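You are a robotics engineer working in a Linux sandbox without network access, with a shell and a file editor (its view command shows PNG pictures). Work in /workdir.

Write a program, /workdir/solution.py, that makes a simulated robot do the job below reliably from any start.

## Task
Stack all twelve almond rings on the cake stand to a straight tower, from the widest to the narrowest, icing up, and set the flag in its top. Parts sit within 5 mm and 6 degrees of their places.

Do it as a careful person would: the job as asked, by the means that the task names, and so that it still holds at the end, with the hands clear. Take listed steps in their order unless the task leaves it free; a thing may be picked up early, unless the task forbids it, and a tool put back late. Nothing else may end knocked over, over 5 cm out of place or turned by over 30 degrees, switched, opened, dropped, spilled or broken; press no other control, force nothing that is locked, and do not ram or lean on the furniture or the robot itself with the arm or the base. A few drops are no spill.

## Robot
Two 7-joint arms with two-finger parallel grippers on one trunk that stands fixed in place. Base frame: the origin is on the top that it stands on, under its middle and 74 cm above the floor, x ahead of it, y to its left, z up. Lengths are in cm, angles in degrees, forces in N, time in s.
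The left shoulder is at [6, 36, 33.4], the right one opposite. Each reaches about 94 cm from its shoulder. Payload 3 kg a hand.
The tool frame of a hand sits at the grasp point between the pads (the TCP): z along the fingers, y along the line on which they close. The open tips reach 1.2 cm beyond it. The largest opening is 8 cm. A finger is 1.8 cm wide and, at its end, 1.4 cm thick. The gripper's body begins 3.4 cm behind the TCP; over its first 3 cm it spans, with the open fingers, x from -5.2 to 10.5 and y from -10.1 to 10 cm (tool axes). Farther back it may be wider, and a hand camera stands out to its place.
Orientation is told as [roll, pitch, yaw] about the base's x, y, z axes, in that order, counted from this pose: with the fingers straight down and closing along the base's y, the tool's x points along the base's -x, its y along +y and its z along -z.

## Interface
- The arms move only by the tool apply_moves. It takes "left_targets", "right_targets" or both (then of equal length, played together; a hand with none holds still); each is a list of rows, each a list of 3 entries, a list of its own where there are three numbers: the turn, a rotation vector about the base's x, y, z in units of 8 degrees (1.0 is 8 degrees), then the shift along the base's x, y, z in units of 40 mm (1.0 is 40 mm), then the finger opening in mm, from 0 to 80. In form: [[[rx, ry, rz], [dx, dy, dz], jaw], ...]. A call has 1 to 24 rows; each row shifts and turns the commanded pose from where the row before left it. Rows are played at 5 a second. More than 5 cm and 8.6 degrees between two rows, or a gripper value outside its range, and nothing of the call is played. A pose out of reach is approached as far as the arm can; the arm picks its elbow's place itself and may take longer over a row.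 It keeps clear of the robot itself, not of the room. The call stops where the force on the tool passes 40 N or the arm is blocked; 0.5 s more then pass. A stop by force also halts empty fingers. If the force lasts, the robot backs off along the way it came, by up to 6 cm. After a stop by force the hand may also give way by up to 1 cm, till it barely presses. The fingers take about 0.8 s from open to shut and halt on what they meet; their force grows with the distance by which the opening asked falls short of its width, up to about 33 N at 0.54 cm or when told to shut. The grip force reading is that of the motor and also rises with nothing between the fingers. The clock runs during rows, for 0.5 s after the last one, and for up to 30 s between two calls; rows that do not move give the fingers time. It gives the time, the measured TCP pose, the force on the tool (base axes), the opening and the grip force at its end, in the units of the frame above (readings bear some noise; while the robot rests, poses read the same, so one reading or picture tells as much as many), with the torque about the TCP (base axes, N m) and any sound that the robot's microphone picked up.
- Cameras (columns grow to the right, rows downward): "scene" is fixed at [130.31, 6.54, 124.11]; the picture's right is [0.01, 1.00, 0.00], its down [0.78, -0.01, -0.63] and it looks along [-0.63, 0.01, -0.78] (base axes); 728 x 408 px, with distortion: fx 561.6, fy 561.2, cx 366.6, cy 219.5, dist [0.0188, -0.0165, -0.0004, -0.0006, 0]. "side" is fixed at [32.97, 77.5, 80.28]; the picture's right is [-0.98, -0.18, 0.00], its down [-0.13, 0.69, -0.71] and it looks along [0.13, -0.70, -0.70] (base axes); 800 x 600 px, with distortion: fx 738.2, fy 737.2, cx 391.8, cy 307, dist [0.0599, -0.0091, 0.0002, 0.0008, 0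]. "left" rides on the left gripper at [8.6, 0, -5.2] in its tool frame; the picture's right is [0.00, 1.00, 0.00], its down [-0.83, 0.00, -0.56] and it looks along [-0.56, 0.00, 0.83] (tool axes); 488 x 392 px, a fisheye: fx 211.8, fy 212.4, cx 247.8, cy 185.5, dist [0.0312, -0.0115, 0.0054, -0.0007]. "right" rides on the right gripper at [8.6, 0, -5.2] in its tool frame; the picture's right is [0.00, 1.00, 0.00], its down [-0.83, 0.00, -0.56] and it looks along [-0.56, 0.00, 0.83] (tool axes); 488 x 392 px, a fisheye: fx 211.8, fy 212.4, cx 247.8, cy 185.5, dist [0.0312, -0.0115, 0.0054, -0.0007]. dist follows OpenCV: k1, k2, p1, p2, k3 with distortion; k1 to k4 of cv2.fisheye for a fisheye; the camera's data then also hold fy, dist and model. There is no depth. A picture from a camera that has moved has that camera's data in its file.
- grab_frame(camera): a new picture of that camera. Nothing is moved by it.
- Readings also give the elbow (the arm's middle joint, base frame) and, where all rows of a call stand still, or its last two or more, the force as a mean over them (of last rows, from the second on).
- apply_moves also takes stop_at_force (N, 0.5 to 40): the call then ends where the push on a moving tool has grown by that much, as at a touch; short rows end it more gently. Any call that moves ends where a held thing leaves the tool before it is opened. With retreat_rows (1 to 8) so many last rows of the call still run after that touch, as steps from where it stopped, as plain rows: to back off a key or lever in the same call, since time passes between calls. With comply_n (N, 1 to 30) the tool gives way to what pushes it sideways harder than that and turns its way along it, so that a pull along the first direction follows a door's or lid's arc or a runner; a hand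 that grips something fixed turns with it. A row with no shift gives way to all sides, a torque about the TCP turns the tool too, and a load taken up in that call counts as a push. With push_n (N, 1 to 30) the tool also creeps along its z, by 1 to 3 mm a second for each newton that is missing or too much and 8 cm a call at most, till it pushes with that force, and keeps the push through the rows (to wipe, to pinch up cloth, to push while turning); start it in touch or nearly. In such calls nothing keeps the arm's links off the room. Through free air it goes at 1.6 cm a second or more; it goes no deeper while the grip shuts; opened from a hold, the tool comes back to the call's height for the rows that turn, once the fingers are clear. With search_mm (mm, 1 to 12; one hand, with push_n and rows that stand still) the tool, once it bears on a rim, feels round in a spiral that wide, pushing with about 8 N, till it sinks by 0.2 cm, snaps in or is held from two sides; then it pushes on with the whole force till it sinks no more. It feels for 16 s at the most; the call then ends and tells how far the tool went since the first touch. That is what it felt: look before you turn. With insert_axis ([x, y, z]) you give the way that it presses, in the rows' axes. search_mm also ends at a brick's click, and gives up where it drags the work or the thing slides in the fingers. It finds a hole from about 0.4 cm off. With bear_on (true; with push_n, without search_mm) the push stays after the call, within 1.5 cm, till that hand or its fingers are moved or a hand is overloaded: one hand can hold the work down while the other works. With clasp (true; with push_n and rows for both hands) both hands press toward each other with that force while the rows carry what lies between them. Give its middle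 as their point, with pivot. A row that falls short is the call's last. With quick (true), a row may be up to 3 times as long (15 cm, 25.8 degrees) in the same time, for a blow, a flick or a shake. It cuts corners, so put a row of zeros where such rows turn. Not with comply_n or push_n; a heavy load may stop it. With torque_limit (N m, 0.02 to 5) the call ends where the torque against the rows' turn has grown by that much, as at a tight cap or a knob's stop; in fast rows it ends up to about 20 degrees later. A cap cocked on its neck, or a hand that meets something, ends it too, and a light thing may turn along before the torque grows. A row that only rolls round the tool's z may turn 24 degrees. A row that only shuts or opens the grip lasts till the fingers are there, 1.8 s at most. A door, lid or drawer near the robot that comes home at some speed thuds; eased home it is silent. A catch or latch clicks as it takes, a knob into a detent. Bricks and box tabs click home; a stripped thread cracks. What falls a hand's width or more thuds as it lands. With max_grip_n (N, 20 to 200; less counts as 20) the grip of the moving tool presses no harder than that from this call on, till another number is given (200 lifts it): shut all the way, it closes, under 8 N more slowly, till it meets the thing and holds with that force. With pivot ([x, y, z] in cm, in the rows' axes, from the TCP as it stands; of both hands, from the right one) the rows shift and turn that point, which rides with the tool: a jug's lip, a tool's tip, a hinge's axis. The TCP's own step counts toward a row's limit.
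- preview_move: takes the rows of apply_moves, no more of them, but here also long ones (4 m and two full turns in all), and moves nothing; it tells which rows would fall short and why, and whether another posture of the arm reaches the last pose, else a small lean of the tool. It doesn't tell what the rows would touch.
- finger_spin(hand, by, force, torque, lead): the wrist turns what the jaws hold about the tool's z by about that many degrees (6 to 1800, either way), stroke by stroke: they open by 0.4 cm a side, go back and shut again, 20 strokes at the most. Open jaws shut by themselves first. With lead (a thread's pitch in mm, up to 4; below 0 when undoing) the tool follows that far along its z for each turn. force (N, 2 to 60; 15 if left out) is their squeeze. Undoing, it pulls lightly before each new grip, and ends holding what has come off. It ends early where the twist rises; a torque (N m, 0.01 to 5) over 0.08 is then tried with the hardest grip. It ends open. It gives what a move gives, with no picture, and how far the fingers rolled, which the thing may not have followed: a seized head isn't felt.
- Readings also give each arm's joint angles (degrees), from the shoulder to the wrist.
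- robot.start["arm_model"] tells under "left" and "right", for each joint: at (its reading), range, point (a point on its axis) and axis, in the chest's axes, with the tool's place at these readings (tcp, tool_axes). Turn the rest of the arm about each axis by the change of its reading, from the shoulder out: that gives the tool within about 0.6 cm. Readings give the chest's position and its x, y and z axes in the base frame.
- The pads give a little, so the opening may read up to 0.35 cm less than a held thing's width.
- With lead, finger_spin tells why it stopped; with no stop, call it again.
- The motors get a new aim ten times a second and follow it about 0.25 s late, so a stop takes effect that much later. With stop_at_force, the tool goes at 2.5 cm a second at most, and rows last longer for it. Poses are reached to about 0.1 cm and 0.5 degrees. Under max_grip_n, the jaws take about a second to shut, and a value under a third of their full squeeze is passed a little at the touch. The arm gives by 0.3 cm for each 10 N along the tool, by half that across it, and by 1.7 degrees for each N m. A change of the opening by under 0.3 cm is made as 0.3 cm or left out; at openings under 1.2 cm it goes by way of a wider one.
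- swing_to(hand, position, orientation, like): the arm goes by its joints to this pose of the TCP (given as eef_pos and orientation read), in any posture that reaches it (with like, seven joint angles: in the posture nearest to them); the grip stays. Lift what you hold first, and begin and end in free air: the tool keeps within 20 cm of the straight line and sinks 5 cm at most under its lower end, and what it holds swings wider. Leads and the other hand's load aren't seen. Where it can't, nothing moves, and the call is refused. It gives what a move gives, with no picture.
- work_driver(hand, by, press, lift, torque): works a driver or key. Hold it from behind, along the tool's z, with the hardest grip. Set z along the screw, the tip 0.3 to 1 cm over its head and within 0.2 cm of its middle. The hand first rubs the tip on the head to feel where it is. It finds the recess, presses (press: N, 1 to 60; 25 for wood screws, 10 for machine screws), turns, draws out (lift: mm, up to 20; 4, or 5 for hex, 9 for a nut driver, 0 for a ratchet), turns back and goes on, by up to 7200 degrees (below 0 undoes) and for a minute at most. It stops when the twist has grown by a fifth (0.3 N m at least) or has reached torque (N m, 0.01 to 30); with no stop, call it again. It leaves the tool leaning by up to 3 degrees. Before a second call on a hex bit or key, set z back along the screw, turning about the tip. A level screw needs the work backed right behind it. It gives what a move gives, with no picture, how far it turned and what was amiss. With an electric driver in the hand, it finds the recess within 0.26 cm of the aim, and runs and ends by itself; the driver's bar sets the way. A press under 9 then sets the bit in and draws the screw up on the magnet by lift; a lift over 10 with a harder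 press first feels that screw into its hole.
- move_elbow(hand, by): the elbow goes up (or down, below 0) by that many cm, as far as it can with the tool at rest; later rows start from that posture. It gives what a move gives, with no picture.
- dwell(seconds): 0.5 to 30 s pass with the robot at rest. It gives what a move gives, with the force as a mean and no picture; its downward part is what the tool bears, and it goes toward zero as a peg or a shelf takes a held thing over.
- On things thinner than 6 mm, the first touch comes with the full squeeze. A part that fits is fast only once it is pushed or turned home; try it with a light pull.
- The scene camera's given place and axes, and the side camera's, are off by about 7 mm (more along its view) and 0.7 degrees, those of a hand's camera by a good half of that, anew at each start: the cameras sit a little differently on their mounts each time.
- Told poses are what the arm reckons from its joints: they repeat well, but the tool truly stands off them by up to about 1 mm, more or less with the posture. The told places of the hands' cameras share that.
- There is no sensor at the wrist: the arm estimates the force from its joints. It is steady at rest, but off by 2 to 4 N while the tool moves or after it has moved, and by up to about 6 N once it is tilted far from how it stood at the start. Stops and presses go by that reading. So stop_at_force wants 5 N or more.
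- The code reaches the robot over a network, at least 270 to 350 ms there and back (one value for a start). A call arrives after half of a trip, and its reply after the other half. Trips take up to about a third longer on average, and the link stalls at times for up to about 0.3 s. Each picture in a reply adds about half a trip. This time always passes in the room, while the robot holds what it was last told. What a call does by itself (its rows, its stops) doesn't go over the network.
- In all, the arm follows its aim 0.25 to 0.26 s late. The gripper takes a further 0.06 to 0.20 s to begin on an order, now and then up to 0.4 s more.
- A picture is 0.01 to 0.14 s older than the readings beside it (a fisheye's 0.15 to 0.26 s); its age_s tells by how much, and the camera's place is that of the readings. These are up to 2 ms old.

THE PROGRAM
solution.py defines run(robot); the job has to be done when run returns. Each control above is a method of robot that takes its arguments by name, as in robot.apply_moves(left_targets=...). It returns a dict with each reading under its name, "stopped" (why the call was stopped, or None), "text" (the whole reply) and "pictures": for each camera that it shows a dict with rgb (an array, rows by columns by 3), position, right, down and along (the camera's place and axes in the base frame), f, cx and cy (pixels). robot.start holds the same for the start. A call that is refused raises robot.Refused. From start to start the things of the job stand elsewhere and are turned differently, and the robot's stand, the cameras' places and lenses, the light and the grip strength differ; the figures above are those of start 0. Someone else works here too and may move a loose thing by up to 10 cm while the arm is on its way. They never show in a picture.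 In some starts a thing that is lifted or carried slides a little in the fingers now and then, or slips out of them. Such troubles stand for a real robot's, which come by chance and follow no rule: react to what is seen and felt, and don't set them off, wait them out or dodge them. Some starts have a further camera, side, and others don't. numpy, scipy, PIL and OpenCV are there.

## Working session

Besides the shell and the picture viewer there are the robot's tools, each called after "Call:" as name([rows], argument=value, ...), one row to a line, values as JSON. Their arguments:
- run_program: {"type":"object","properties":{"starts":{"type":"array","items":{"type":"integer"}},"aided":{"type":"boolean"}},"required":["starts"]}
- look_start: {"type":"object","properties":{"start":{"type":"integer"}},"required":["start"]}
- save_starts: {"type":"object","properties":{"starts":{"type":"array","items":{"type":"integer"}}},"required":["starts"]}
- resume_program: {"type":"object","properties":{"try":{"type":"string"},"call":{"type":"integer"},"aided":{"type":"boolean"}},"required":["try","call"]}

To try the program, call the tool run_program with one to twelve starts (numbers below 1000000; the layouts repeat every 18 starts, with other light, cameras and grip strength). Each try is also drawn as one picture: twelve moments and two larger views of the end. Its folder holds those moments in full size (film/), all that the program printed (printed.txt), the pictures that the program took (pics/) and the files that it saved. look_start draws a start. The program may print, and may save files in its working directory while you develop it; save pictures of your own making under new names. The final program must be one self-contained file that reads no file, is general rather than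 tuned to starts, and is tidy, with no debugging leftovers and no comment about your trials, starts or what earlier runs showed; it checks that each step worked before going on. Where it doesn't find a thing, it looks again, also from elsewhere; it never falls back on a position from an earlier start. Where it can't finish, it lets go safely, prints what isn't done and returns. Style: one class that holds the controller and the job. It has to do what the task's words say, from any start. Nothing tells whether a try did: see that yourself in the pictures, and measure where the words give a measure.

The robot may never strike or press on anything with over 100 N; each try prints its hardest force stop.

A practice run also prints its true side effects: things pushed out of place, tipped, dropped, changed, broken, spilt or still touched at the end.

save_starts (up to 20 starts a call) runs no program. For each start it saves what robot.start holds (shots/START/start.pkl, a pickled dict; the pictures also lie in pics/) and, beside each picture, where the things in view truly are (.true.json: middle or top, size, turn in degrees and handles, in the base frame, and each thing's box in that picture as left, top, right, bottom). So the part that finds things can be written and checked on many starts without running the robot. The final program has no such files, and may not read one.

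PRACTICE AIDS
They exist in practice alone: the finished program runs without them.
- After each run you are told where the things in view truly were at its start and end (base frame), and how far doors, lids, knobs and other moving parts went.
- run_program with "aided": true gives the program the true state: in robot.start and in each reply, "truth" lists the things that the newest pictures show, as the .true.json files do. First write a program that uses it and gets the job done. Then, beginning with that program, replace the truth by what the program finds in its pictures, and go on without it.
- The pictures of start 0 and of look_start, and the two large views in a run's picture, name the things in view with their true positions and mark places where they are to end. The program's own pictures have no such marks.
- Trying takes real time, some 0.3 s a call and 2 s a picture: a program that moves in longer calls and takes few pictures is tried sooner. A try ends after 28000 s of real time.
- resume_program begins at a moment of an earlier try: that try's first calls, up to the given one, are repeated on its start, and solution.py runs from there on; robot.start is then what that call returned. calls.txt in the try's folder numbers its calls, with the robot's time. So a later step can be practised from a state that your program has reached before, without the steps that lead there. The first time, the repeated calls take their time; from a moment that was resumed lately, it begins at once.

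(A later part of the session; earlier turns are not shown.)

```bash
cd /workdir; ls -la . dev runs; cat dev/p1_vision.py
```

```text
.:
total 40
drwxr-xr-x  8 agent agent 4096 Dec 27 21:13 .
drwxr-xr-x 22 root  root  4096 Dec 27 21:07 ..
drwxr-xr-x  2 agent agent 4096 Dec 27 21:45 dev
drwxr-xr-x  2 agent agent 4096 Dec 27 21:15 my
drwxr-xr-x  2 agent agent 4096 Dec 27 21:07 pics
drwxr-xr-x  6 agent agent 4096 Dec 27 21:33 runs
drwxr-xr-x 20 agent agent 4096 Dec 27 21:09 shots
-rw-r--r--  1 agent agent 4793 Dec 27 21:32 solution.py
drwxr-xr-x  3 agent agent 4096 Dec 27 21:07 start0

dev:
total 68
drwxr-xr-x 2 agent agent  4096 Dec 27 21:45 .
drwxr-xr-x 8 agent agent  4096 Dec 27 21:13 ..
-rw-r--r-- 1 agent agent  2229 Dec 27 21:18 base.py
-rw-r--r-- 1 agent agent  1020 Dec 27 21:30 geo.py
-rw-r--r-- 1 agent agent 22448 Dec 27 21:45 p1_vision.py
-rw-r--r-- 1 agent agent   698 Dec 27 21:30 t1.py
-rw-r--r-- 1 agent agent  1048 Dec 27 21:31 t2.py
-rw-r--r-- 1 agent agent  3453 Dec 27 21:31 t3.py
-rw-r--r-- 1 agent agent  3140 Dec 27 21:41 t4.py
-rw-r--r-- 1 agent agent  2962 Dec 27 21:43 t5.py
-rw-r--r-- 1 agent agent  1369 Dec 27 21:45 t6.py
-rw-r--r-- 1 agent agent   544 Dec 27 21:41 x3.npy

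runs:
total 24
drwxr-xr-x 6 agent agent 4096 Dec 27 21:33 .
drwxr-xr-x 8 agent agent 4096 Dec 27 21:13 ..
drwxr-xr-x 4 agent agent 4096 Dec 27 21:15 002_start0
drwxr-xr-x 4 agent agent 4096 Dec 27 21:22 003_start0
drwxr-xr-x 4 agent agent 4096 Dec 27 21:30 004_start0
drwxr-xr-x 4 agent agent 4096 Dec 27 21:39 005_start0
"""Stacks twelve almond rings on the cake stand and sets the flag in the top.

All things are measured with a hand camera: a ring by its zigzag of icing, the
stand by its two blue circles, the flag by its marzipan foot and its cross.
Lengths are in cm and angles in degrees; a pose is a 4 x 4 matrix in the base frame.
"""
from functools import lru_cache
from itertools import product
from types import SimpleNamespace

import cv2
import numpy as np
from scipy.spatial.transform import Rotation

# Rings. The frame of a ring lies in its middle, with z toward the icing.
DIAMETERS = [round(14.0 - 0.8 * k, 1) for k in range(12)]
RING_HEIGHT = 1.3
WALL = 1.6
TRAY_FLOOR = 0.4
TRAY_RIM = 1.3
ICING_PITCH = 1.85
# Half a tooth of icing, from its inner tip outward: radius from the ring's edge, and height.
ICING_RADIUS = [-1.07, -0.975, -0.62, -0.235, 0.0, 0.02, 0.0]
ICING_HEIGHT = [0.655, 0.655, 0.655, 0.54, 0.23, -0.2, -0.35]
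TOOTH_SAMPLES = 12

# Cake stand. Its frame lies in the middle of its top.
STAND_RADIUS = 9.5
STAND_TOP = 3.4
STAND_CIRCLES = (7.41, 9.01)

# Flag. Its frame lies in the middle of the marzipan, with z up the stick and x along the cloth.
MARZIPAN_RADIUS = 1.56
MARZIPAN_HALF_HEIGHT = 1.1
MARZIPAN_ROUNDING = 0.62
PEG_TIP = 1.57
PEG_SINKS = 1.0
STICK_TOP = 6.03
CLOTH_X = (0.15, 4.9)
CLOTH_Z = (2.8, 5.75)

# Hand, in the tool frame.
TOOL_DOWN = np.diag([-1.0, 1.0, -1.0])
FINGER_TIP = 1.2
FINGER_HALF_WIDTH = 0.9
FINGER_THICKNESS = 1.4
PALM = -3.4
CAMERA_X = 8.6

MAP_CELL = 0.125
UP = np.array([0.0, 0.0, 1.0])


# ---------------------------------------------------------------- geometry

def turn(vector):
    """Rotation matrix of a rotation vector in degrees."""
    return Rotation.from_rotvec(vector, degrees=True).as_matrix()


def turn_between(start, end):
    """Rotation vector in degrees that takes one rotation matrix to another."""
    return Rotation.from_matrix(end @ start.T).as_rotvec(degrees=True)


def frame(position=(0, 0, 0), rotation=np.eye(3)):
    pose = np.eye(4)
    pose[:3, :3], pose[:3, 3] = rotation, position
    return pose


def shifted(pose, shift):
    return frame(pose[:3, 3] + shift, pose[:3, :3])


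def placed(pose, points):
    return points @ pose[:3, :3].T + pose[:3, 3]


def heading(angle):
    """Level unit vectors at these angles from the x axis."""
    angle = np.radians(angle)
    return np.stack([np.cos(angle), np.sin(angle), np.zeros_like(angle)], -1)


def bearing(vector):
    return np.degrees(np.arctan2(vector[1], vector[0]))


def wrapped(angle):
    return (angle + 180) % 360 - 180


def unit(vectors):
    return vectors / (np.linalg.norm(vectors, axis=-1, keepdims=True) + 1e-12)


def tilt_of(pose):
    return np.degrees(np.arccos(np.clip(pose[2, 2], -1, 1)))


def levelled(pose):
    """The pose with its z axis turned upright by the shortest way."""
    return frame(pose[:3, 3], turn(unit(np.cross(pose[:3, 2], UP)) * tilt_of(pose)) @ pose[:3, :3])


def level_distance(a, b):
    return np.linalg.norm(a[:2, 3] - b[:2, 3])


def grid(*values):
    return np.array(list(product(*values)), float)


# ---------------------------------------------------------------- pictures

def make_view(picture, tool, opening):
    """A hand camera's picture with maps of the thin white and thin blue lines in it."""
    rgb = picture["rgb"].astype(np.float32)
    red, green, blue = (np.ascontiguousarray(rgb[..., k]) for k in range(3))
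    disc = cv2.getStructuringElement(cv2.MORPH_ELLIPSE, (11, 11))
    dough_red, dough_blue = (cv2.morphologyEx(c, cv2.MORPH_OPEN, disc) for c in (red, blue))
    china_red, china_blue = (cv2.morphologyEx(c, cv2.MORPH_CLOSE, disc) for c in (red, blue))
    brown = np.clip(((dough_red - dough_blue) / (dough_red + 10) - 0.2) / 0.2, 0, 1)
    white = np.clip((china_blue / (china_red + 10) - 0.55) / 0.15, 0, 1)
    icing = brown * (blue - dough_blue) / (cv2.GaussianBlur(red, (0, 0), 3) + 15)
    circles = white * (china_red - red) / (china_red + 15)
    red, green, blue = (cv2.GaussianBlur(c, (0, 0), 0.7) for c in (red, green, blue))
    total = red + green + blue + 20
    view = SimpleNamespace(
        told_centre=np.array(picture["position"], float),
        told_axes=np.array([picture["right"], picture["down"], picture["along"]], float),
        focal=np.array([picture["f"], picture["fy"]]), middle=np.array([picture["cx"], picture["cy"]]),
        distortion=np.array(picture["dist"], float), size=np.array(red.shape[::-1]), tool=tool, opening=opening,
        icing=cv2.GaussianBlur(icing, (0, 0), 0.8), circles=cv2.GaussianBlur(circles, (0, 0), 1.0), red=red,
        pink=((red + blue - 2 * green) / total > 0.11) & ((blue - green) / total > -0.05) & (red > blue),
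        blueness=(blue - red) / total, yellowness=(2 * green - red - blue) / total)
    return mounted(view, np.zeros(6))


def mounted(view, mount):
    """Corrects a view for how the camera sits on its mount (a turn and a shift in its own axes)."""
    view.centre = view.told_centre + mount[3:] @ view.told_axes
    view.axes = turn(mount[:3]).T @ view.told_axes
    return view


def project(view, points):
    local = (points - view.centre) @ view.axes.T
    off_axis = np.hypot(local[..., 0], local[..., 1]) + 1e-9
    angle = np.minimum(np.arctan2(off_axis, local[..., 2]), 1.6)
    bent = angle * np.polyval(np.r_[view.distortion[::-1], 1], angle ** 2)
    return local[..., :2] * (bent / off_axis)[..., None] * view.focal + view.middle


def ray(view, pixel):
    plane = (np.asarray(pixel, float) - view.middle) / view.focal
    bent = angle = np.linalg.norm(plane)
    for _ in range(6):
        angle = bent / np.polyval(np.r_[view.distortion[::-1], 1], angle ** 2)
    return np.r_[unit(plane) * np.sin(angle), np.cos(angle)] @ view.axes


def lookup(image, pixels):
    """Interpolated values of an image at a two-dimensional array of pixels."""
    return cv2.remap(image, pixels.astype(np.float32), None, cv2.INTER_LINEAR)


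def in_picture(view, pixels, border=4):
    inside = ((pixels >= border) & (pixels < view.size - border)).all(-1)
    return inside & (np.linalg.norm(pixels - view.middle, axis=-1) < 0.485 * view.size[0] - border)


def in_sight(view, points, screens=()):
    """Which points show in the picture, hidden neither by the hand nor by the (diameter, pose) rings."""
    seen = in_picture(view, project(view, points))
    to_tool = np.linalg.inv(view.tool)
    eye = placed(to_tool, view.centre)
    sight = placed(to_tool, points) - eye + 1e-9
    half = view.opening / 2
    boxes = [((-6, -10.5, -15), (2.4, 10.5, PALM + 0.2))]
    for side in (-1, 1):
        boxes.append(((-1, side * (half - 0.05), -1.2), (1, side * (half + 1.55), 1.3)))
        boxes.append(((-1.2, side * (half + 0.5), PALM), (1.2, side * (half + 2.9), -0.6)))
    for box in boxes:
        cuts = (np.array(box)[:, None] - eye) / sight
        enter, leave = cuts.min(0).max(-1), cuts.max(0).min(-1)
        seen &= (enter > leave) | (enter > 1) | (leave < 0)
    for diameter, pose in screens:
        to_ring = np.linalg.inv(pose)
        eye = placed(to_ring, view.centre)
        sight = placed(to_ring, points) - eye
        for height in (-0.45, 0.0, 0.5):
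            share = (height - eye[2]) / (sight[:, 2] + 1e-9)
            radius = np.linalg.norm(eye[:2] + share[:, None] * sight[:, :2], axis=1)
            seen &= (share < 0) | (share > 1) | (abs(radius - (diameter - WALL) / 2) > WALL / 2 + 0.05)
    return seen


def plane_map(view, image, plane, half_span):
    """The image as it looks on a square of the plane's x and y; nil where that is out of the picture."""
    steps = np.arange(-round(half_span / MAP_CELL), round(half_span / MAP_CELL) + 1) * MAP_CELL
    x, y = np.meshgrid(steps, steps)
    pixels = project(view, placed(plane, np.stack([x, y, np.zeros_like(x)], -1)))
    return lookup(image, pixels) * in_picture(view, pixels), steps


# ---------------------------------------------------------------- line patterns: icing and circles

def teeth_of(diameter):
    return round(np.pi * diameter / ICING_PITCH)


@lru_cache(None)
def icing_pattern(diameter):
    """Points along a ring's icing, with the points halfway between its lines as 'blank'."""
    teeth = teeth_of(diameter)
    knots = np.linspace(0, 0.5, len(ICING_RADIUS))

    def curve(phase):
        fold = abs(phase % 1 - 0.5)
        radius = diameter / 2 + np.interp(fold, knots, ICING_RADIUS)
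        return radius[:, None] * heading(phase * 360 / teeth) + np.interp(fold, knots, ICING_HEIGHT)[:, None] * UP

    phase = (np.arange(teeth * TOOTH_SAMPLES) + 0.5) / TOOTH_SAMPLES
    points = curve(phase)
    outward = heading(phase * 360 / teeth)
    normals = unit(points - outward * (diameter - WALL) / 2 + points[:, 2:] * UP)
    gap = np.where(abs(phase % 1 - 0.5) < 0.25, np.round(phase), np.floor(phase) + 0.5)
    blank = np.linalg.norm(points[:, :2], axis=1)[:, None] * heading(gap * 360 / teeth) + points[:, 2:] * UP
    return SimpleNamespace(image="icing", points=points, tangents=unit(curve(phase + 0.01) - points),
                           normals=normals, blank=blank, group=np.floor(phase).astype(int))


@lru_cache(None)
def stand_pattern():
    angles = np.tile(np.arange(0.0, 360, 3), 2)
    radii = np.repeat(STAND_CIRCLES, len(angles) // 2)[:, None]
    return SimpleNamespace(image="circles", points=radii * heading(angles), tangents=heading(angles + 90),
                           normals=np.tile(UP, (len(angles), 1)), blank=np.mean(STAND_CIRCLES) * heading(angles),
                           group=(angles // 15).astype(int))


def facing(view, pattern, pose, screens):
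    points = placed(pose, pattern.points)
    toward = (unit(view.centre - points) * (pattern.normals @ pose[:3, :3].T)).sum(1)
    return np.flatnonzero((toward > 0.25) & in_sight(view, points, screens))


def trace(view, pattern, pose, reach, screens=()):
    """Looks across the pattern's lines for their crests: the points that found one, its pixel and direction."""
    index = facing(view, pattern, pose, screens)
    if not len(index):
        return np.zeros((0, 3)), np.zeros((0, 2)), np.zeros((0, 2))
    points = placed(pose, pattern.points[index])
    pixels = project(view, points)
    across = unit(project(view, points + 0.02 * pattern.tangents[index] @ pose[:3, :3].T) - pixels)[:, ::-1] * [1, -1]
    offsets = np.arange(-reach, reach + 0.1, 0.5)
    profile = lookup(getattr(view, pattern.image), pixels[:, None] + offsets[:, None] * across[:, None])
    crest = np.argmax(profile * (1 - 0.3 * (offsets / reach) ** 2), 1).clip(1, len(offsets) - 2)
    before, top, after = (profile[np.arange(len(index)), crest + k] for k in (-1, 0, 1))
    bend = np.maximum(2 * top - before - after, 1e-6)
    found = (top > 0.07) & (abs(after - before) < 3 * bend)
    pixels += (offsets[crest] + 0.25 * (after - before) / bend)[:, None] * across
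    return pattern.points[index][found], pixels[found], across[found]


def misfit(view, points, pixels, across):
    """Distances in pixels of points from their crests, and how they change as the points move."""
    now = project(view, points)
    slopes = [((project(view, points + 1e-3 * axis) - now) * across).sum(1) * 1e3 for axis in np.eye(3)]
    return ((now - pixels) * across).sum(1), np.stack(slopes, 1)


def motion_slopes(slopes, levers, rotation):
    """Slopes for a turn in degrees and a shift, both in the axes of the given rotation."""
    return np.hstack([np.radians(np.cross(levers, slopes)) @ rotation, slopes @ rotation])


def robust_step(errors, slopes, drift, spread, scale):
    """Least-squares step that discounts stray errors and keeps the drift within its spread."""
    step = np.zeros(len(spread))
    stiffness = (0.7 / np.asarray(spread)) ** 2
    for _ in range(4):
        weighted = slopes.T / (1 + ((errors + slopes @ step) / scale) ** 2)
        step = -np.linalg.solve(weighted @ slopes + np.diag(stiffness), weighted @ errors + stiffness * drift)
    return step


def fit_pose(view, parts, guess, spread, reaches=(4, 3, 2, 1.5, 1.5)):
    """Fits a rigid body of (pattern, own pose in the body, screens) parts to the picture."""
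    pose = guess
    for reach in reaches:
        traces = [trace(view, pattern, pose @ inner, reach, screens) for pattern, inner, screens in parts]
        points = np.vstack([placed(pose @ part[1], found[0]) for part, found in zip(parts, traces)])
        if len(points) < 12:
            break
        errors, slopes = misfit(view, points, *(np.vstack([found[k] for found in traces]) for k in (1, 2)))
        moved = np.linalg.inv(guess) @ pose
        drift = np.r_[turn_between(np.eye(3), moved[:3, :3]), moved[:3, 3]]
        step = robust_step(errors, motion_slopes(slopes, points - pose[:3, 3], pose[:3, :3]), drift, spread, reach / 3)
        pose = pose @ frame(step[3:], turn(step[:3]))
    return pose


def match(view, pattern, pose, screens=()):
    """Share of the pattern in sight that the picture confirms, or None where too little is in sight."""
    index = facing(view, pattern, pose, screens)
    counts = np.bincount(pattern.group[index], minlength=pattern.group.max() + 1)
    shown = counts >= 4
    if shown.sum() < max(4, 0.25 * len(counts)):
        return None
    pixels = project(view, placed(pose, np.stack([pattern.points[index], pattern.blank[index]])))
    line, blank = lookup(getattr(view, pattern.image), pixels)
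    confirmed = np.bincount(pattern.group[index], line > 1.4 * blank + 0.04, len(counts))
    return float(np.mean(confirmed[shown] / counts[shown]))


def peaks(response, steps, count):
    """The strongest local maxima of a map, as (size, x, y, value)."""
    size = abs(response).astype(np.float32)
    rows, columns = np.nonzero((size >= cv2.dilate(size, np.ones((9, 9)))) & (size > 0))
    order = np.argsort(-size[rows, columns])[:count]
    return [(size[r, c], steps[c], steps[r], response[r, c]) for r, c in zip(rows[order], columns[order])]


def polar_cells(radius):
    steps = np.arange(-round(radius / MAP_CELL), round(radius / MAP_CELL) + 1) * MAP_CELL
    return np.hypot(steps, steps[:, None]), np.arctan2(steps[:, None], steps)


def correlate(image, kernel):
    kernel = (kernel / abs(kernel).sum()).astype(np.float32)
    return cv2.filter2D(image.astype(np.float32), -1, kernel, borderType=cv2.BORDER_CONSTANT)


def ring_guesses(icing_map, steps, plane, diameter, count):
    """Poses on a plane where the icing has this ring's number of teeth, as (strength, pose)."""
    teeth = teeth_of(diameter)
    radius, angle = polar_cells(diameter / 2)
    inward = radius - diameter / 2
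    weight = np.cos(np.interp(inward, ICING_RADIUS[:5], np.arange(5) * np.pi / 6)) * (inward > -1.2) * (inward < -0.1)
    response = (correlate(icing_map, weight * np.cos(teeth * angle))
                + 1j * correlate(icing_map, weight * np.sin(teeth * angle)))
    return [(size, plane @ frame((x, y, -ICING_HEIGHT[0]), turn(UP * np.angle(-value, deg=True) / teeth)))
            for size, x, y, value in peaks(response, steps, count)]


def fit_ring(view, diameter, guess, screens=(), lying=False):
    """A ring's pose near a guess and how well it matches; 'lying' keeps its height and tilt."""
    spread = (0.05, 0.05, 20, 2, 2, 0.005) if lying else (15, 15, 20, 2, 2, 1)
    pattern = icing_pattern(diameter)
    pose = fit_pose(view, [(pattern, np.eye(4), screens)], guess, spread)
    return match(view, pattern, pose, screens) or 0.0, pose


def find_ring(view, diameter, around, span, screens=()):
    """Searches for a ring within a span of each of the given poses, in their planes."""
    guesses = []
    for pose in around:
        plane = pose @ frame(UP * ICING_HEIGHT[0])
        guesses += ring_guesses(*plane_map(view, view.icing, plane, diameter / 2 + span), plane, diameter, 2)
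    guesses.sort(key=lambda guess: -guess[0])
    fits = [fit_ring(view, diameter, pose, screens) for _, pose in guesses[:2 + len(around) // 6]]
    return max(fits, key=lambda fit: fit[0], default=(0.0, None))


def fit_stand(view, guess, screens=(), height_spread=0.005):
    pose = fit_pose(view, [(stand_pattern(), np.eye(4), screens)], guess, (0.01, 0.01, 0.01, 2, 2, height_spread))
    return match(view, stand_pattern(), pose, screens) or 0.0, pose


def find_stand(view, middle, span):
    plane = frame((middle[0], middle[1], STAND_TOP))
    circle_map, steps = plane_map(view, view.circles, plane, span + STAND_RADIUS)
    radius, _ = polar_cells(STAND_RADIUS)
    lines, gap = (sum(np.exp(-((radius - r) / 0.2) ** 2) for r in radii)
                  for radii in (STAND_CIRCLES, [np.mean(STAND_CIRCLES)]))
    response = np.maximum(correlate(circle_map, lines - 2 * gap), 0)
    fits = [fit_stand(view, shifted(plane, (x, y, 0)), height_spread=1) for _, x, y, _ in peaks(response, steps, 3)]
    return max(fits, key=lambda fit: fit[0], default=(0.0, None))


def fit_mount(mount, bodies, sightings):
    """Camera mount that makes (view, body, traced lines) sightings of the bodies agree with one another."""
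    bodies = list(bodies)
    spread = np.r_[[1.0] * 3, [0.7] * 3, np.tile((3, 3, 20, 2, 2, 1), len(bodies))]
    for scale in (6, 3, 1, 0.6, 0.5):
        errors, slopes = [], []
        for view, body, (local, pixels, across) in sightings:
            points = placed(bodies[body], local)
            error, slope = misfit(mounted(view, mount), points, pixels, across)
            row = np.zeros((len(error), len(spread)))
            row[:, :6] = -motion_slopes(slope, points - view.centre, view.told_axes.T)
            row[:, 6 + 6 * body:12 + 6 * body] = motion_slopes(slope, points - bodies[body][:3, 3], bodies[body][:3, :3])
            errors.append(error)
            slopes.append(row)
        drift = np.r_[mount, np.zeros(len(spread) - 6)]
        step = robust_step(np.concatenate(errors), np.vstack(slopes), drift, spread, scale).reshape(-1, 6)
        mount = mount + step[0]
        bodies = [pose @ frame(move[3:], turn(move[:3])) for pose, move in zip(bodies, step[1:])]
    return mount, bodies, float(np.median(abs(np.concatenate(errors))))


# ---------------------------------------------------------------- the flag

OUTLINE_DIRECTIONS = heading(np.arange(0.0, 360, 15))[:, :2]


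@lru_cache(None)
def marzipan_surface():
    arc = heading(np.arange(-90.0, 91, 15) + 1e-6)
    radius = MARZIPAN_RADIUS - MARZIPAN_ROUNDING * (1 - arc[:, 0])
    height = np.sign(arc[:, 1]) * (MARZIPAN_HALF_HEIGHT - MARZIPAN_ROUNDING) + MARZIPAN_ROUNDING * arc[:, 1]
    return (radius[:, None, None] * heading(np.arange(0.0, 360, 10)) + height[:, None, None] * UP).reshape(-1, 3)


def pink_blobs(view):
    """Round pink patches that lie wholly in the picture, as (rough middle in space, outline)."""
    mask = cv2.morphologyEx(view.pink.astype(np.uint8), cv2.MORPH_OPEN, np.ones((2, 2)), anchor=(0, 0))
    mask = cv2.dilate(mask, np.ones((5, 5)))
    count, labels = cv2.connectedComponents(mask)
    blobs = []
    for label in range(1, count):
        pixels = np.argwhere((labels == label) & view.pink)[:, ::-1]
        if len(pixels) < 60 or not in_picture(view, pixels, 2).all():
            continue
        outline = (pixels @ OUTLINE_DIRECTIONS.T).max(0) + 0.3
        widths = outline[:12] + outline[12:]
        if widths.min() < 0.6 * widths.max() or len(pixels) < 0.55 * widths.mean() ** 2:
            continue
        middle = OUTLINE_DIRECTIONS.T @ outline / 12
        rims = [ray(view, middle + direction * widths[k % 12] / 2) for k, direction in enumerate(OUTLINE_DIRECTIONS)]
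        sine = np.linalg.norm(np.cross(rims, ray(view, middle)), axis=1).mean()
        blobs.append((view.centre + ray(view, middle) * MARZIPAN_RADIUS / sine, outline))
    return blobs


def fit_marzipan(outlines, guess, spread):
    """Shifts the flag's pose till the marzipan has these (view, outline); also gives the error in pixels."""
    def errors_at(pose):
        points = placed(pose, marzipan_surface())
        return np.concatenate([(project(view, points) @ OUTLINE_DIRECTIONS.T).max(0) - outline
                               for view, outline in outlines])

    pose = guess
    for scale in (8, 3, 1, 0.7, 0.7):
        errors = errors_at(pose)
        slopes = np.stack([(errors_at(shifted(pose, 0.01 * axis)) - errors) / 0.01 for axis in np.eye(3)], 1)
        pose = shifted(pose, robust_step(errors, slopes, pose[:3, 3] - guess[:3, 3], spread, scale))
    return pose, float(np.median(abs(errors_at(pose))))


@lru_cache(None)
def cloth_points():
    """Points on the blue fields of the cloth, on its yellow cross and just outside it."""
    def on_cloth(shares):
        return np.stack([CLOTH_X[0] + shares[:, 0] * np.ptp(CLOTH_X), np.zeros(len(shares)),
                         CLOTH_Z[0] + shares[:, 1] * np.ptp(CLOTH_Z)], 1)

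    fields = grid((0.05, 0.25, 0.5, 0.72, 0.95), (0.08, 0.31, 0.69, 0.92))
    cross = np.vstack([grid((0.1, 0.6, 0.9), [0.5]), grid([0.375], (0.15, 0.5, 0.85))])
    outside = np.vstack([grid((0.1, 0.6, 0.9), (-0.15, 1.15)), grid((-0.13, 1.1), (0.2, 0.8))])
    return on_cloth(fields), on_cloth(cross), on_cloth(outside)


def cloth_scores(views, position, rotations):
    """How like the flag's cloth the pictures look for each of these rotations, from about 0 to 1."""
    scores = np.zeros(len(rotations))
    for view in views:
        blue = np.clip((view.blueness + 0.02) / 0.14, 0, 1)
        yellow = np.clip(view.yellowness / 0.1, 0, 1)
        fields, cross, outside = (project(view, position + np.einsum("rij,pj->rpi", rotations, points))
                                  for points in cloth_points())
        scores += (lookup(blue, fields).mean(1) + 0.5 * lookup(yellow - blue, cross).mean(1)
                   - 0.5 * lookup(blue, outside).mean(1))
    return scores / (1.5 * len(views))


def fit_cloth(views, position, upright):
    """The flag's rotation about its marzipan, among upright ones or all, and its score."""
    if upright:
        rotations = turn(np.arange(0.0, 360)[:, None] * UP)
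    else:
        rotations = Rotation.random(30000, random_state=0).as_matrix()
    scores = cloth_scores(views, position, rotations)
    for step in () if upright else (4, 2, 1):
        nudges = turn(grid(*[np.arange(-2, 3) * step] * 3))
        rotations = (nudges[:, None] @ rotations[np.argsort(-scores)[:12]]).reshape(-1, 3, 3)
        scores = cloth_scores(views, position, rotations)
    return rotations[np.argmax(scores)], float(scores.max())
```

```bash
cd /workdir; cat solution.py; cat dev/t6.py; cat dev/geo.py
```

```text
import time, pickle
import numpy as np
from scipy.spatial.transform import Rotation as Rot
R0 = np.diag([-1., 1., -1.])
def rz(a): return Rot.from_euler('z', a, degrees=True).as_matrix()
def u(a): return np.array([np.cos(np.radians(a)), np.sin(np.radians(a)), 0])
class Dev:
    def __init__(s, robot):
        s.r = robot; s.last = robot.start; s.n = 0; s.log=[]
        s.jaw = {h: 10*robot.start[h+'_width'] for h in ('left','right')}
        s.truth = {}
        s.note(robot.start)
        s.cmd = {h: s.pose(h) for h in ('left','right')}
    def note(s, o):
        for t in o.get('truth', []) or []:
            s.truth[round(t['size'][0],1)] = t
    def pose(s, h):
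        return np.array(s.last[h+'_eef_pos']), Rot.from_euler('xyz', s.last[h+'_orientation'], degrees=True).as_matrix() @ R0
    def rows(s, h, p, R, jaw, step=4.0, turn=8.0, frm=None):
        p0, Rn = frm or s.cmd[h]
        d = np.array(p, float) - p0
        w = Rot.from_matrix(R @ Rn.T).as_rotvec(degrees=True)
        n = max(1, int(np.ceil(max(np.linalg.norm(d)/step, np.linalg.norm(w)/turn))))
        return [[list(w/n/8), list(d/n/4), float(jaw)]]*n
    def go(s, h, p, yaw, jaw=None, step=4.0, hold=1, R=None, say=True, **kw):
        if jaw is not None: s.jaw[h] = jaw
        R = rz(yaw) @ R0 if R is None else R
        rows = s.rows(h, p, R, s.jaw[h], step) + [[[0,0,0],[0,0,0],float(s.jaw[h])]]*hold
        while rows:
            o = s.r.apply_moves(**{h+'_targets': rows[:24]}, **kw); rows = rows[24:]
            s.last = o; s.note(o); s.cmd[h] = (np.array(p,float), R)
            if say or o['stopped']: print('go', h[0], np.round(p,2), yaw, '->', o[h+'_eef_pos'], o[h+'_orientation'], 'w', o[h+'_width'], o[h+'_finger_force'], 'F', o[h+'_force'], 'q', np.round(o[h+'_joint angles']).astype(int).tolist(), o['stopped'], o.get('heard',''))
            if o['stopped']: s.cmd[h] = s.pose(h); break
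        return o
    def snap(s, cam, tag=''):
        o = s.r.grab_frame(camera=cam); s.note(o)
        d = dict(pic=o['pictures'][cam], cam=cam, tag=tag, read={k:v for k,v in s.last.items() if k not in ('pictures','text','truth')}, truth=o.get('truth'))
        pickle.dump(d, open('snap%03d.pkl'%s.n,'wb')); s.n+=1
        return o
def run(robot):
    s = Dev(robot); L='left'
    s.go('right', np.array([6,-36,35])+u(-15)*65, -15, say=False)
    c=np.array([62,30,0.])
    for rv in ((25,0,0),(-25,0,0),(0,25,0),(0,-25,0),(0,0,0)):
        R=Rot.from_rotvec(rv,degrees=True).as_matrix()@R0
        s.go(L,c+[0,0,14],0,R=R,say=False); s.snap(L,'tilt')
    st=np.array(s.truth[19.0]['centre'])
    plan={14.0:(0,-90),13.2:(-70,20),12.4:(180,-90),11.6:(20,-70),10.8:(180,-90),10.0:(-120,-30),9.2:(0,-90),8.4:(70,-20),7.6:(0,-90),6.8:(None,-45),6.0:(None,-70),5.2:(None,-70)}
    top=3.4
    def via(p,yaw,z,**k):
        p0=s.cmd[L][0]; s.go(L,[p0[0],p0[1],max(z,p0[2])],0,R=s.cmd[L][1],hold=0,say=False); s.go(L,[p[0],p[1],max(z,p0[2])],yaw,say=False,**k)
    for D,(d,yaw) in plan.items():
        c=np.array(s.truth[D]['centre']); c[0]-=0.1
        off=np.zeros(3) if d is None else u(d)*(D/2-.8)
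        op=min(80,D*10+12) if d is None else (17.5 if D>11.5 else 24)
        p=c+off
        print('== ring',D)
        via(p,yaw,max(top+4,11) if D>8.5 else 11 if s.cmd[L][0][2]<11 else top+4,jaw=op)
        s.go(L,[p[0],p[1],4],yaw,say=False); s.snap(L,('hover',D))
        s.go(L,[p[0],p[1],1.8],yaw,step=.5,stop_at_force=8); s.snap(L,('down',D)); print(s.truth[D]['centre'])
        s.go(L,[p[0],p[1],1.8],yaw,jaw=14 if d is not None else D*10-2.5,hold=3)
        s.go(L,[p[0],p[1],5],yaw,step=1.5); s.snap(L,('lift',D)); t=s.truth[D]; print(t['centre'],t['tilt'])
        q=st+off
        via(q,yaw,max(top+3.5,10.5))
        s.go(L,[q[0],q[1],top+2.4],yaw,say=False); s.snap(L,('over',D)); t=s.truth[D]; print(t['centre'],t['tilt'])
        s.go(L,[q[0],q[1],top+1.45],yaw,step=.4)
        s.go(L,[q[0],q[1],top+1.45],yaw,jaw=min(80,op+6),hold=3,say=False)
        s.go(L,[q[0],q[1],top+5],yaw,say=False); s.snap(L,('placed',D)); t=s.truth[D]; print(t['centre'],t['tilt'],t['foot_top_z'])
        top=t['foot_top_z'][1] if t['foot_top_z'][1]>top else top
    t=s.truth[6.5]; c=np.array(t['centre'])-1.65*u(t['yaw']); yaw=t['yaw']
    via(c,yaw,top+4,jaw=25)
    s.go(L,[c[0],c[1],11],yaw); s.snap(L,'flag')
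    s.go(L,[c[0],c[1],7.3],yaw,stop_at_force=6); s.snap(L,'flag')
    s.go(L,[c[0],c[1],7.3],yaw,jaw=0,hold=8,max_grip_n=20); s.snap(L,'flag')
    s.go(L,[c[0],c[1],10],yaw); s.snap(L,'flag'); print(s.truth[6.5])
    via(st,yaw,top+9); s.snap(L,'flag'); print(s.truth[6.5])
    s.go(L,[st[0],st[1],top+6.95],yaw,step=.4); s.snap(L,'flag')
    s.go(L,[st[0],st[1],top+6.95],yaw,jaw=30,hold=4)
    s.go(L,[st[0],st[1],top+14],yaw); s.snap(L,'flag'); s.snap('side'); print(s.truth[6.5])
from p1_vision import *
import pickle, json, time, glob
def toolpose(d,h): return frame(d[h+'_eef_pos'],Rotation.from_euler('xyz',d[h+'_orientation'],degrees=True).as_matrix()@TOOL_DOWN)
def truth(i):
    T={}
    for f in glob.glob(f'/workdir/shots/{i}/pics/*.true.json'):
        for t in json.load(open(f))['things']: T[t['size'][0]]=t
    return T
if __name__=='__main__':
  for i in range(18):
    d=pickle.load(open(f'/workdir/shots/{i}/start.pkl','rb')); T=truth(i); h='right' if i==12 else 'left'
    t0=time.time(); v=make_view(d['pictures'][h],toolpose(d,h),8)
    plane=frame((*d[h+'_eef_pos'][:2],1.7)); m,st=plane_map(v,v.icing,plane,36); line=''
    for D in DIAMETERS:
        g=ring_guesses(m,st,plane,D,2); q,p,sz=max([(*fit_ring(v,D,p),sz) for sz,p in g],key=lambda f:f[0])
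        e=np.linalg.norm(p[:2,3]-T[D]['centre'][:2])
        line+=' %s%.2f/%02d'%('*' if e<1.5 else ' ',q,sz*1000)
    q,p=find_stand(v,plane[:2,3],30)
    line+=' st %.2f %.1f'%(q,np.linalg.norm(p[:2,3]-T[19.0]['centre'][:2]))
    for c,o in pink_blobs(v):
        p,e=fit_marzipan([(v,o)],frame((*c[:2],1.97)),(9,9,.01)); R,sc=fit_cloth([v],p[:3,3],True)
        line+=' | z%.1f e%.1f d%.1f yaw%+d s%.2f'%(c[2],e,np.linalg.norm(p[:2,3]-(T[6.5]['centre']-1.65*heading(T[6.5]['yaw']))[:2]),wrapped(bearing(R[:,0])-T[6.5]['yaw']),sc)
    print(i,line,'%.1fs'%(time.time()-t0))
import numpy as np, cv2, pickle, glob
from scipy.spatial.transform import Rotation as Rot
def project(pic, P, mount=None):
    A=np.array([pic['right'],pic['down'],pic['along']],float); c=np.array(pic['position'],float)
    X=(P-c)@A.T
    if mount is not None:
        X=(X-mount[3:])@Rot.from_rotvec(mount[:3]).as_matrix()
    k=pic['dist']
    if pic['model']=='fisheye':
        r=np.hypot(X[...,0],X[...,1])+1e-9; t=np.arctan2(r,X[...,2]); t2=t*t
        s=t*(1+t2*(k[0]+t2*(k[1]+t2*(k[2]+t2*k[3]))))/r
        x,y=X[...,0]*s,X[...,1]*s
    else:
        x,y=X[...,0]/X[...,2],X[...,1]/X[...,2]; r2=x*x+y*y; s=1+r2*(k[0]+r2*(k[1]+r2*k[4]))
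        x,y=x*s+2*k[2]*x*y+k[3]*(r2+2*x*x), y*s+k[2]*(r2+2*y*y)+2*k[3]*x*y
    return np.stack([pic['f']*x+pic['cx'],pic['fy']*y+pic['cy']],-1)
def sample(img,uv):
    return cv2.remap(img,uv[...,0].astype(np.float32),uv[...,1].astype(np.float32),cv2.INTER_CUBIC)
def load(run): return [pickle.load(open(f,'rb')) for f in sorted(glob.glob(f'/workdir/runs/{run}/snap*.pkl'))]
```

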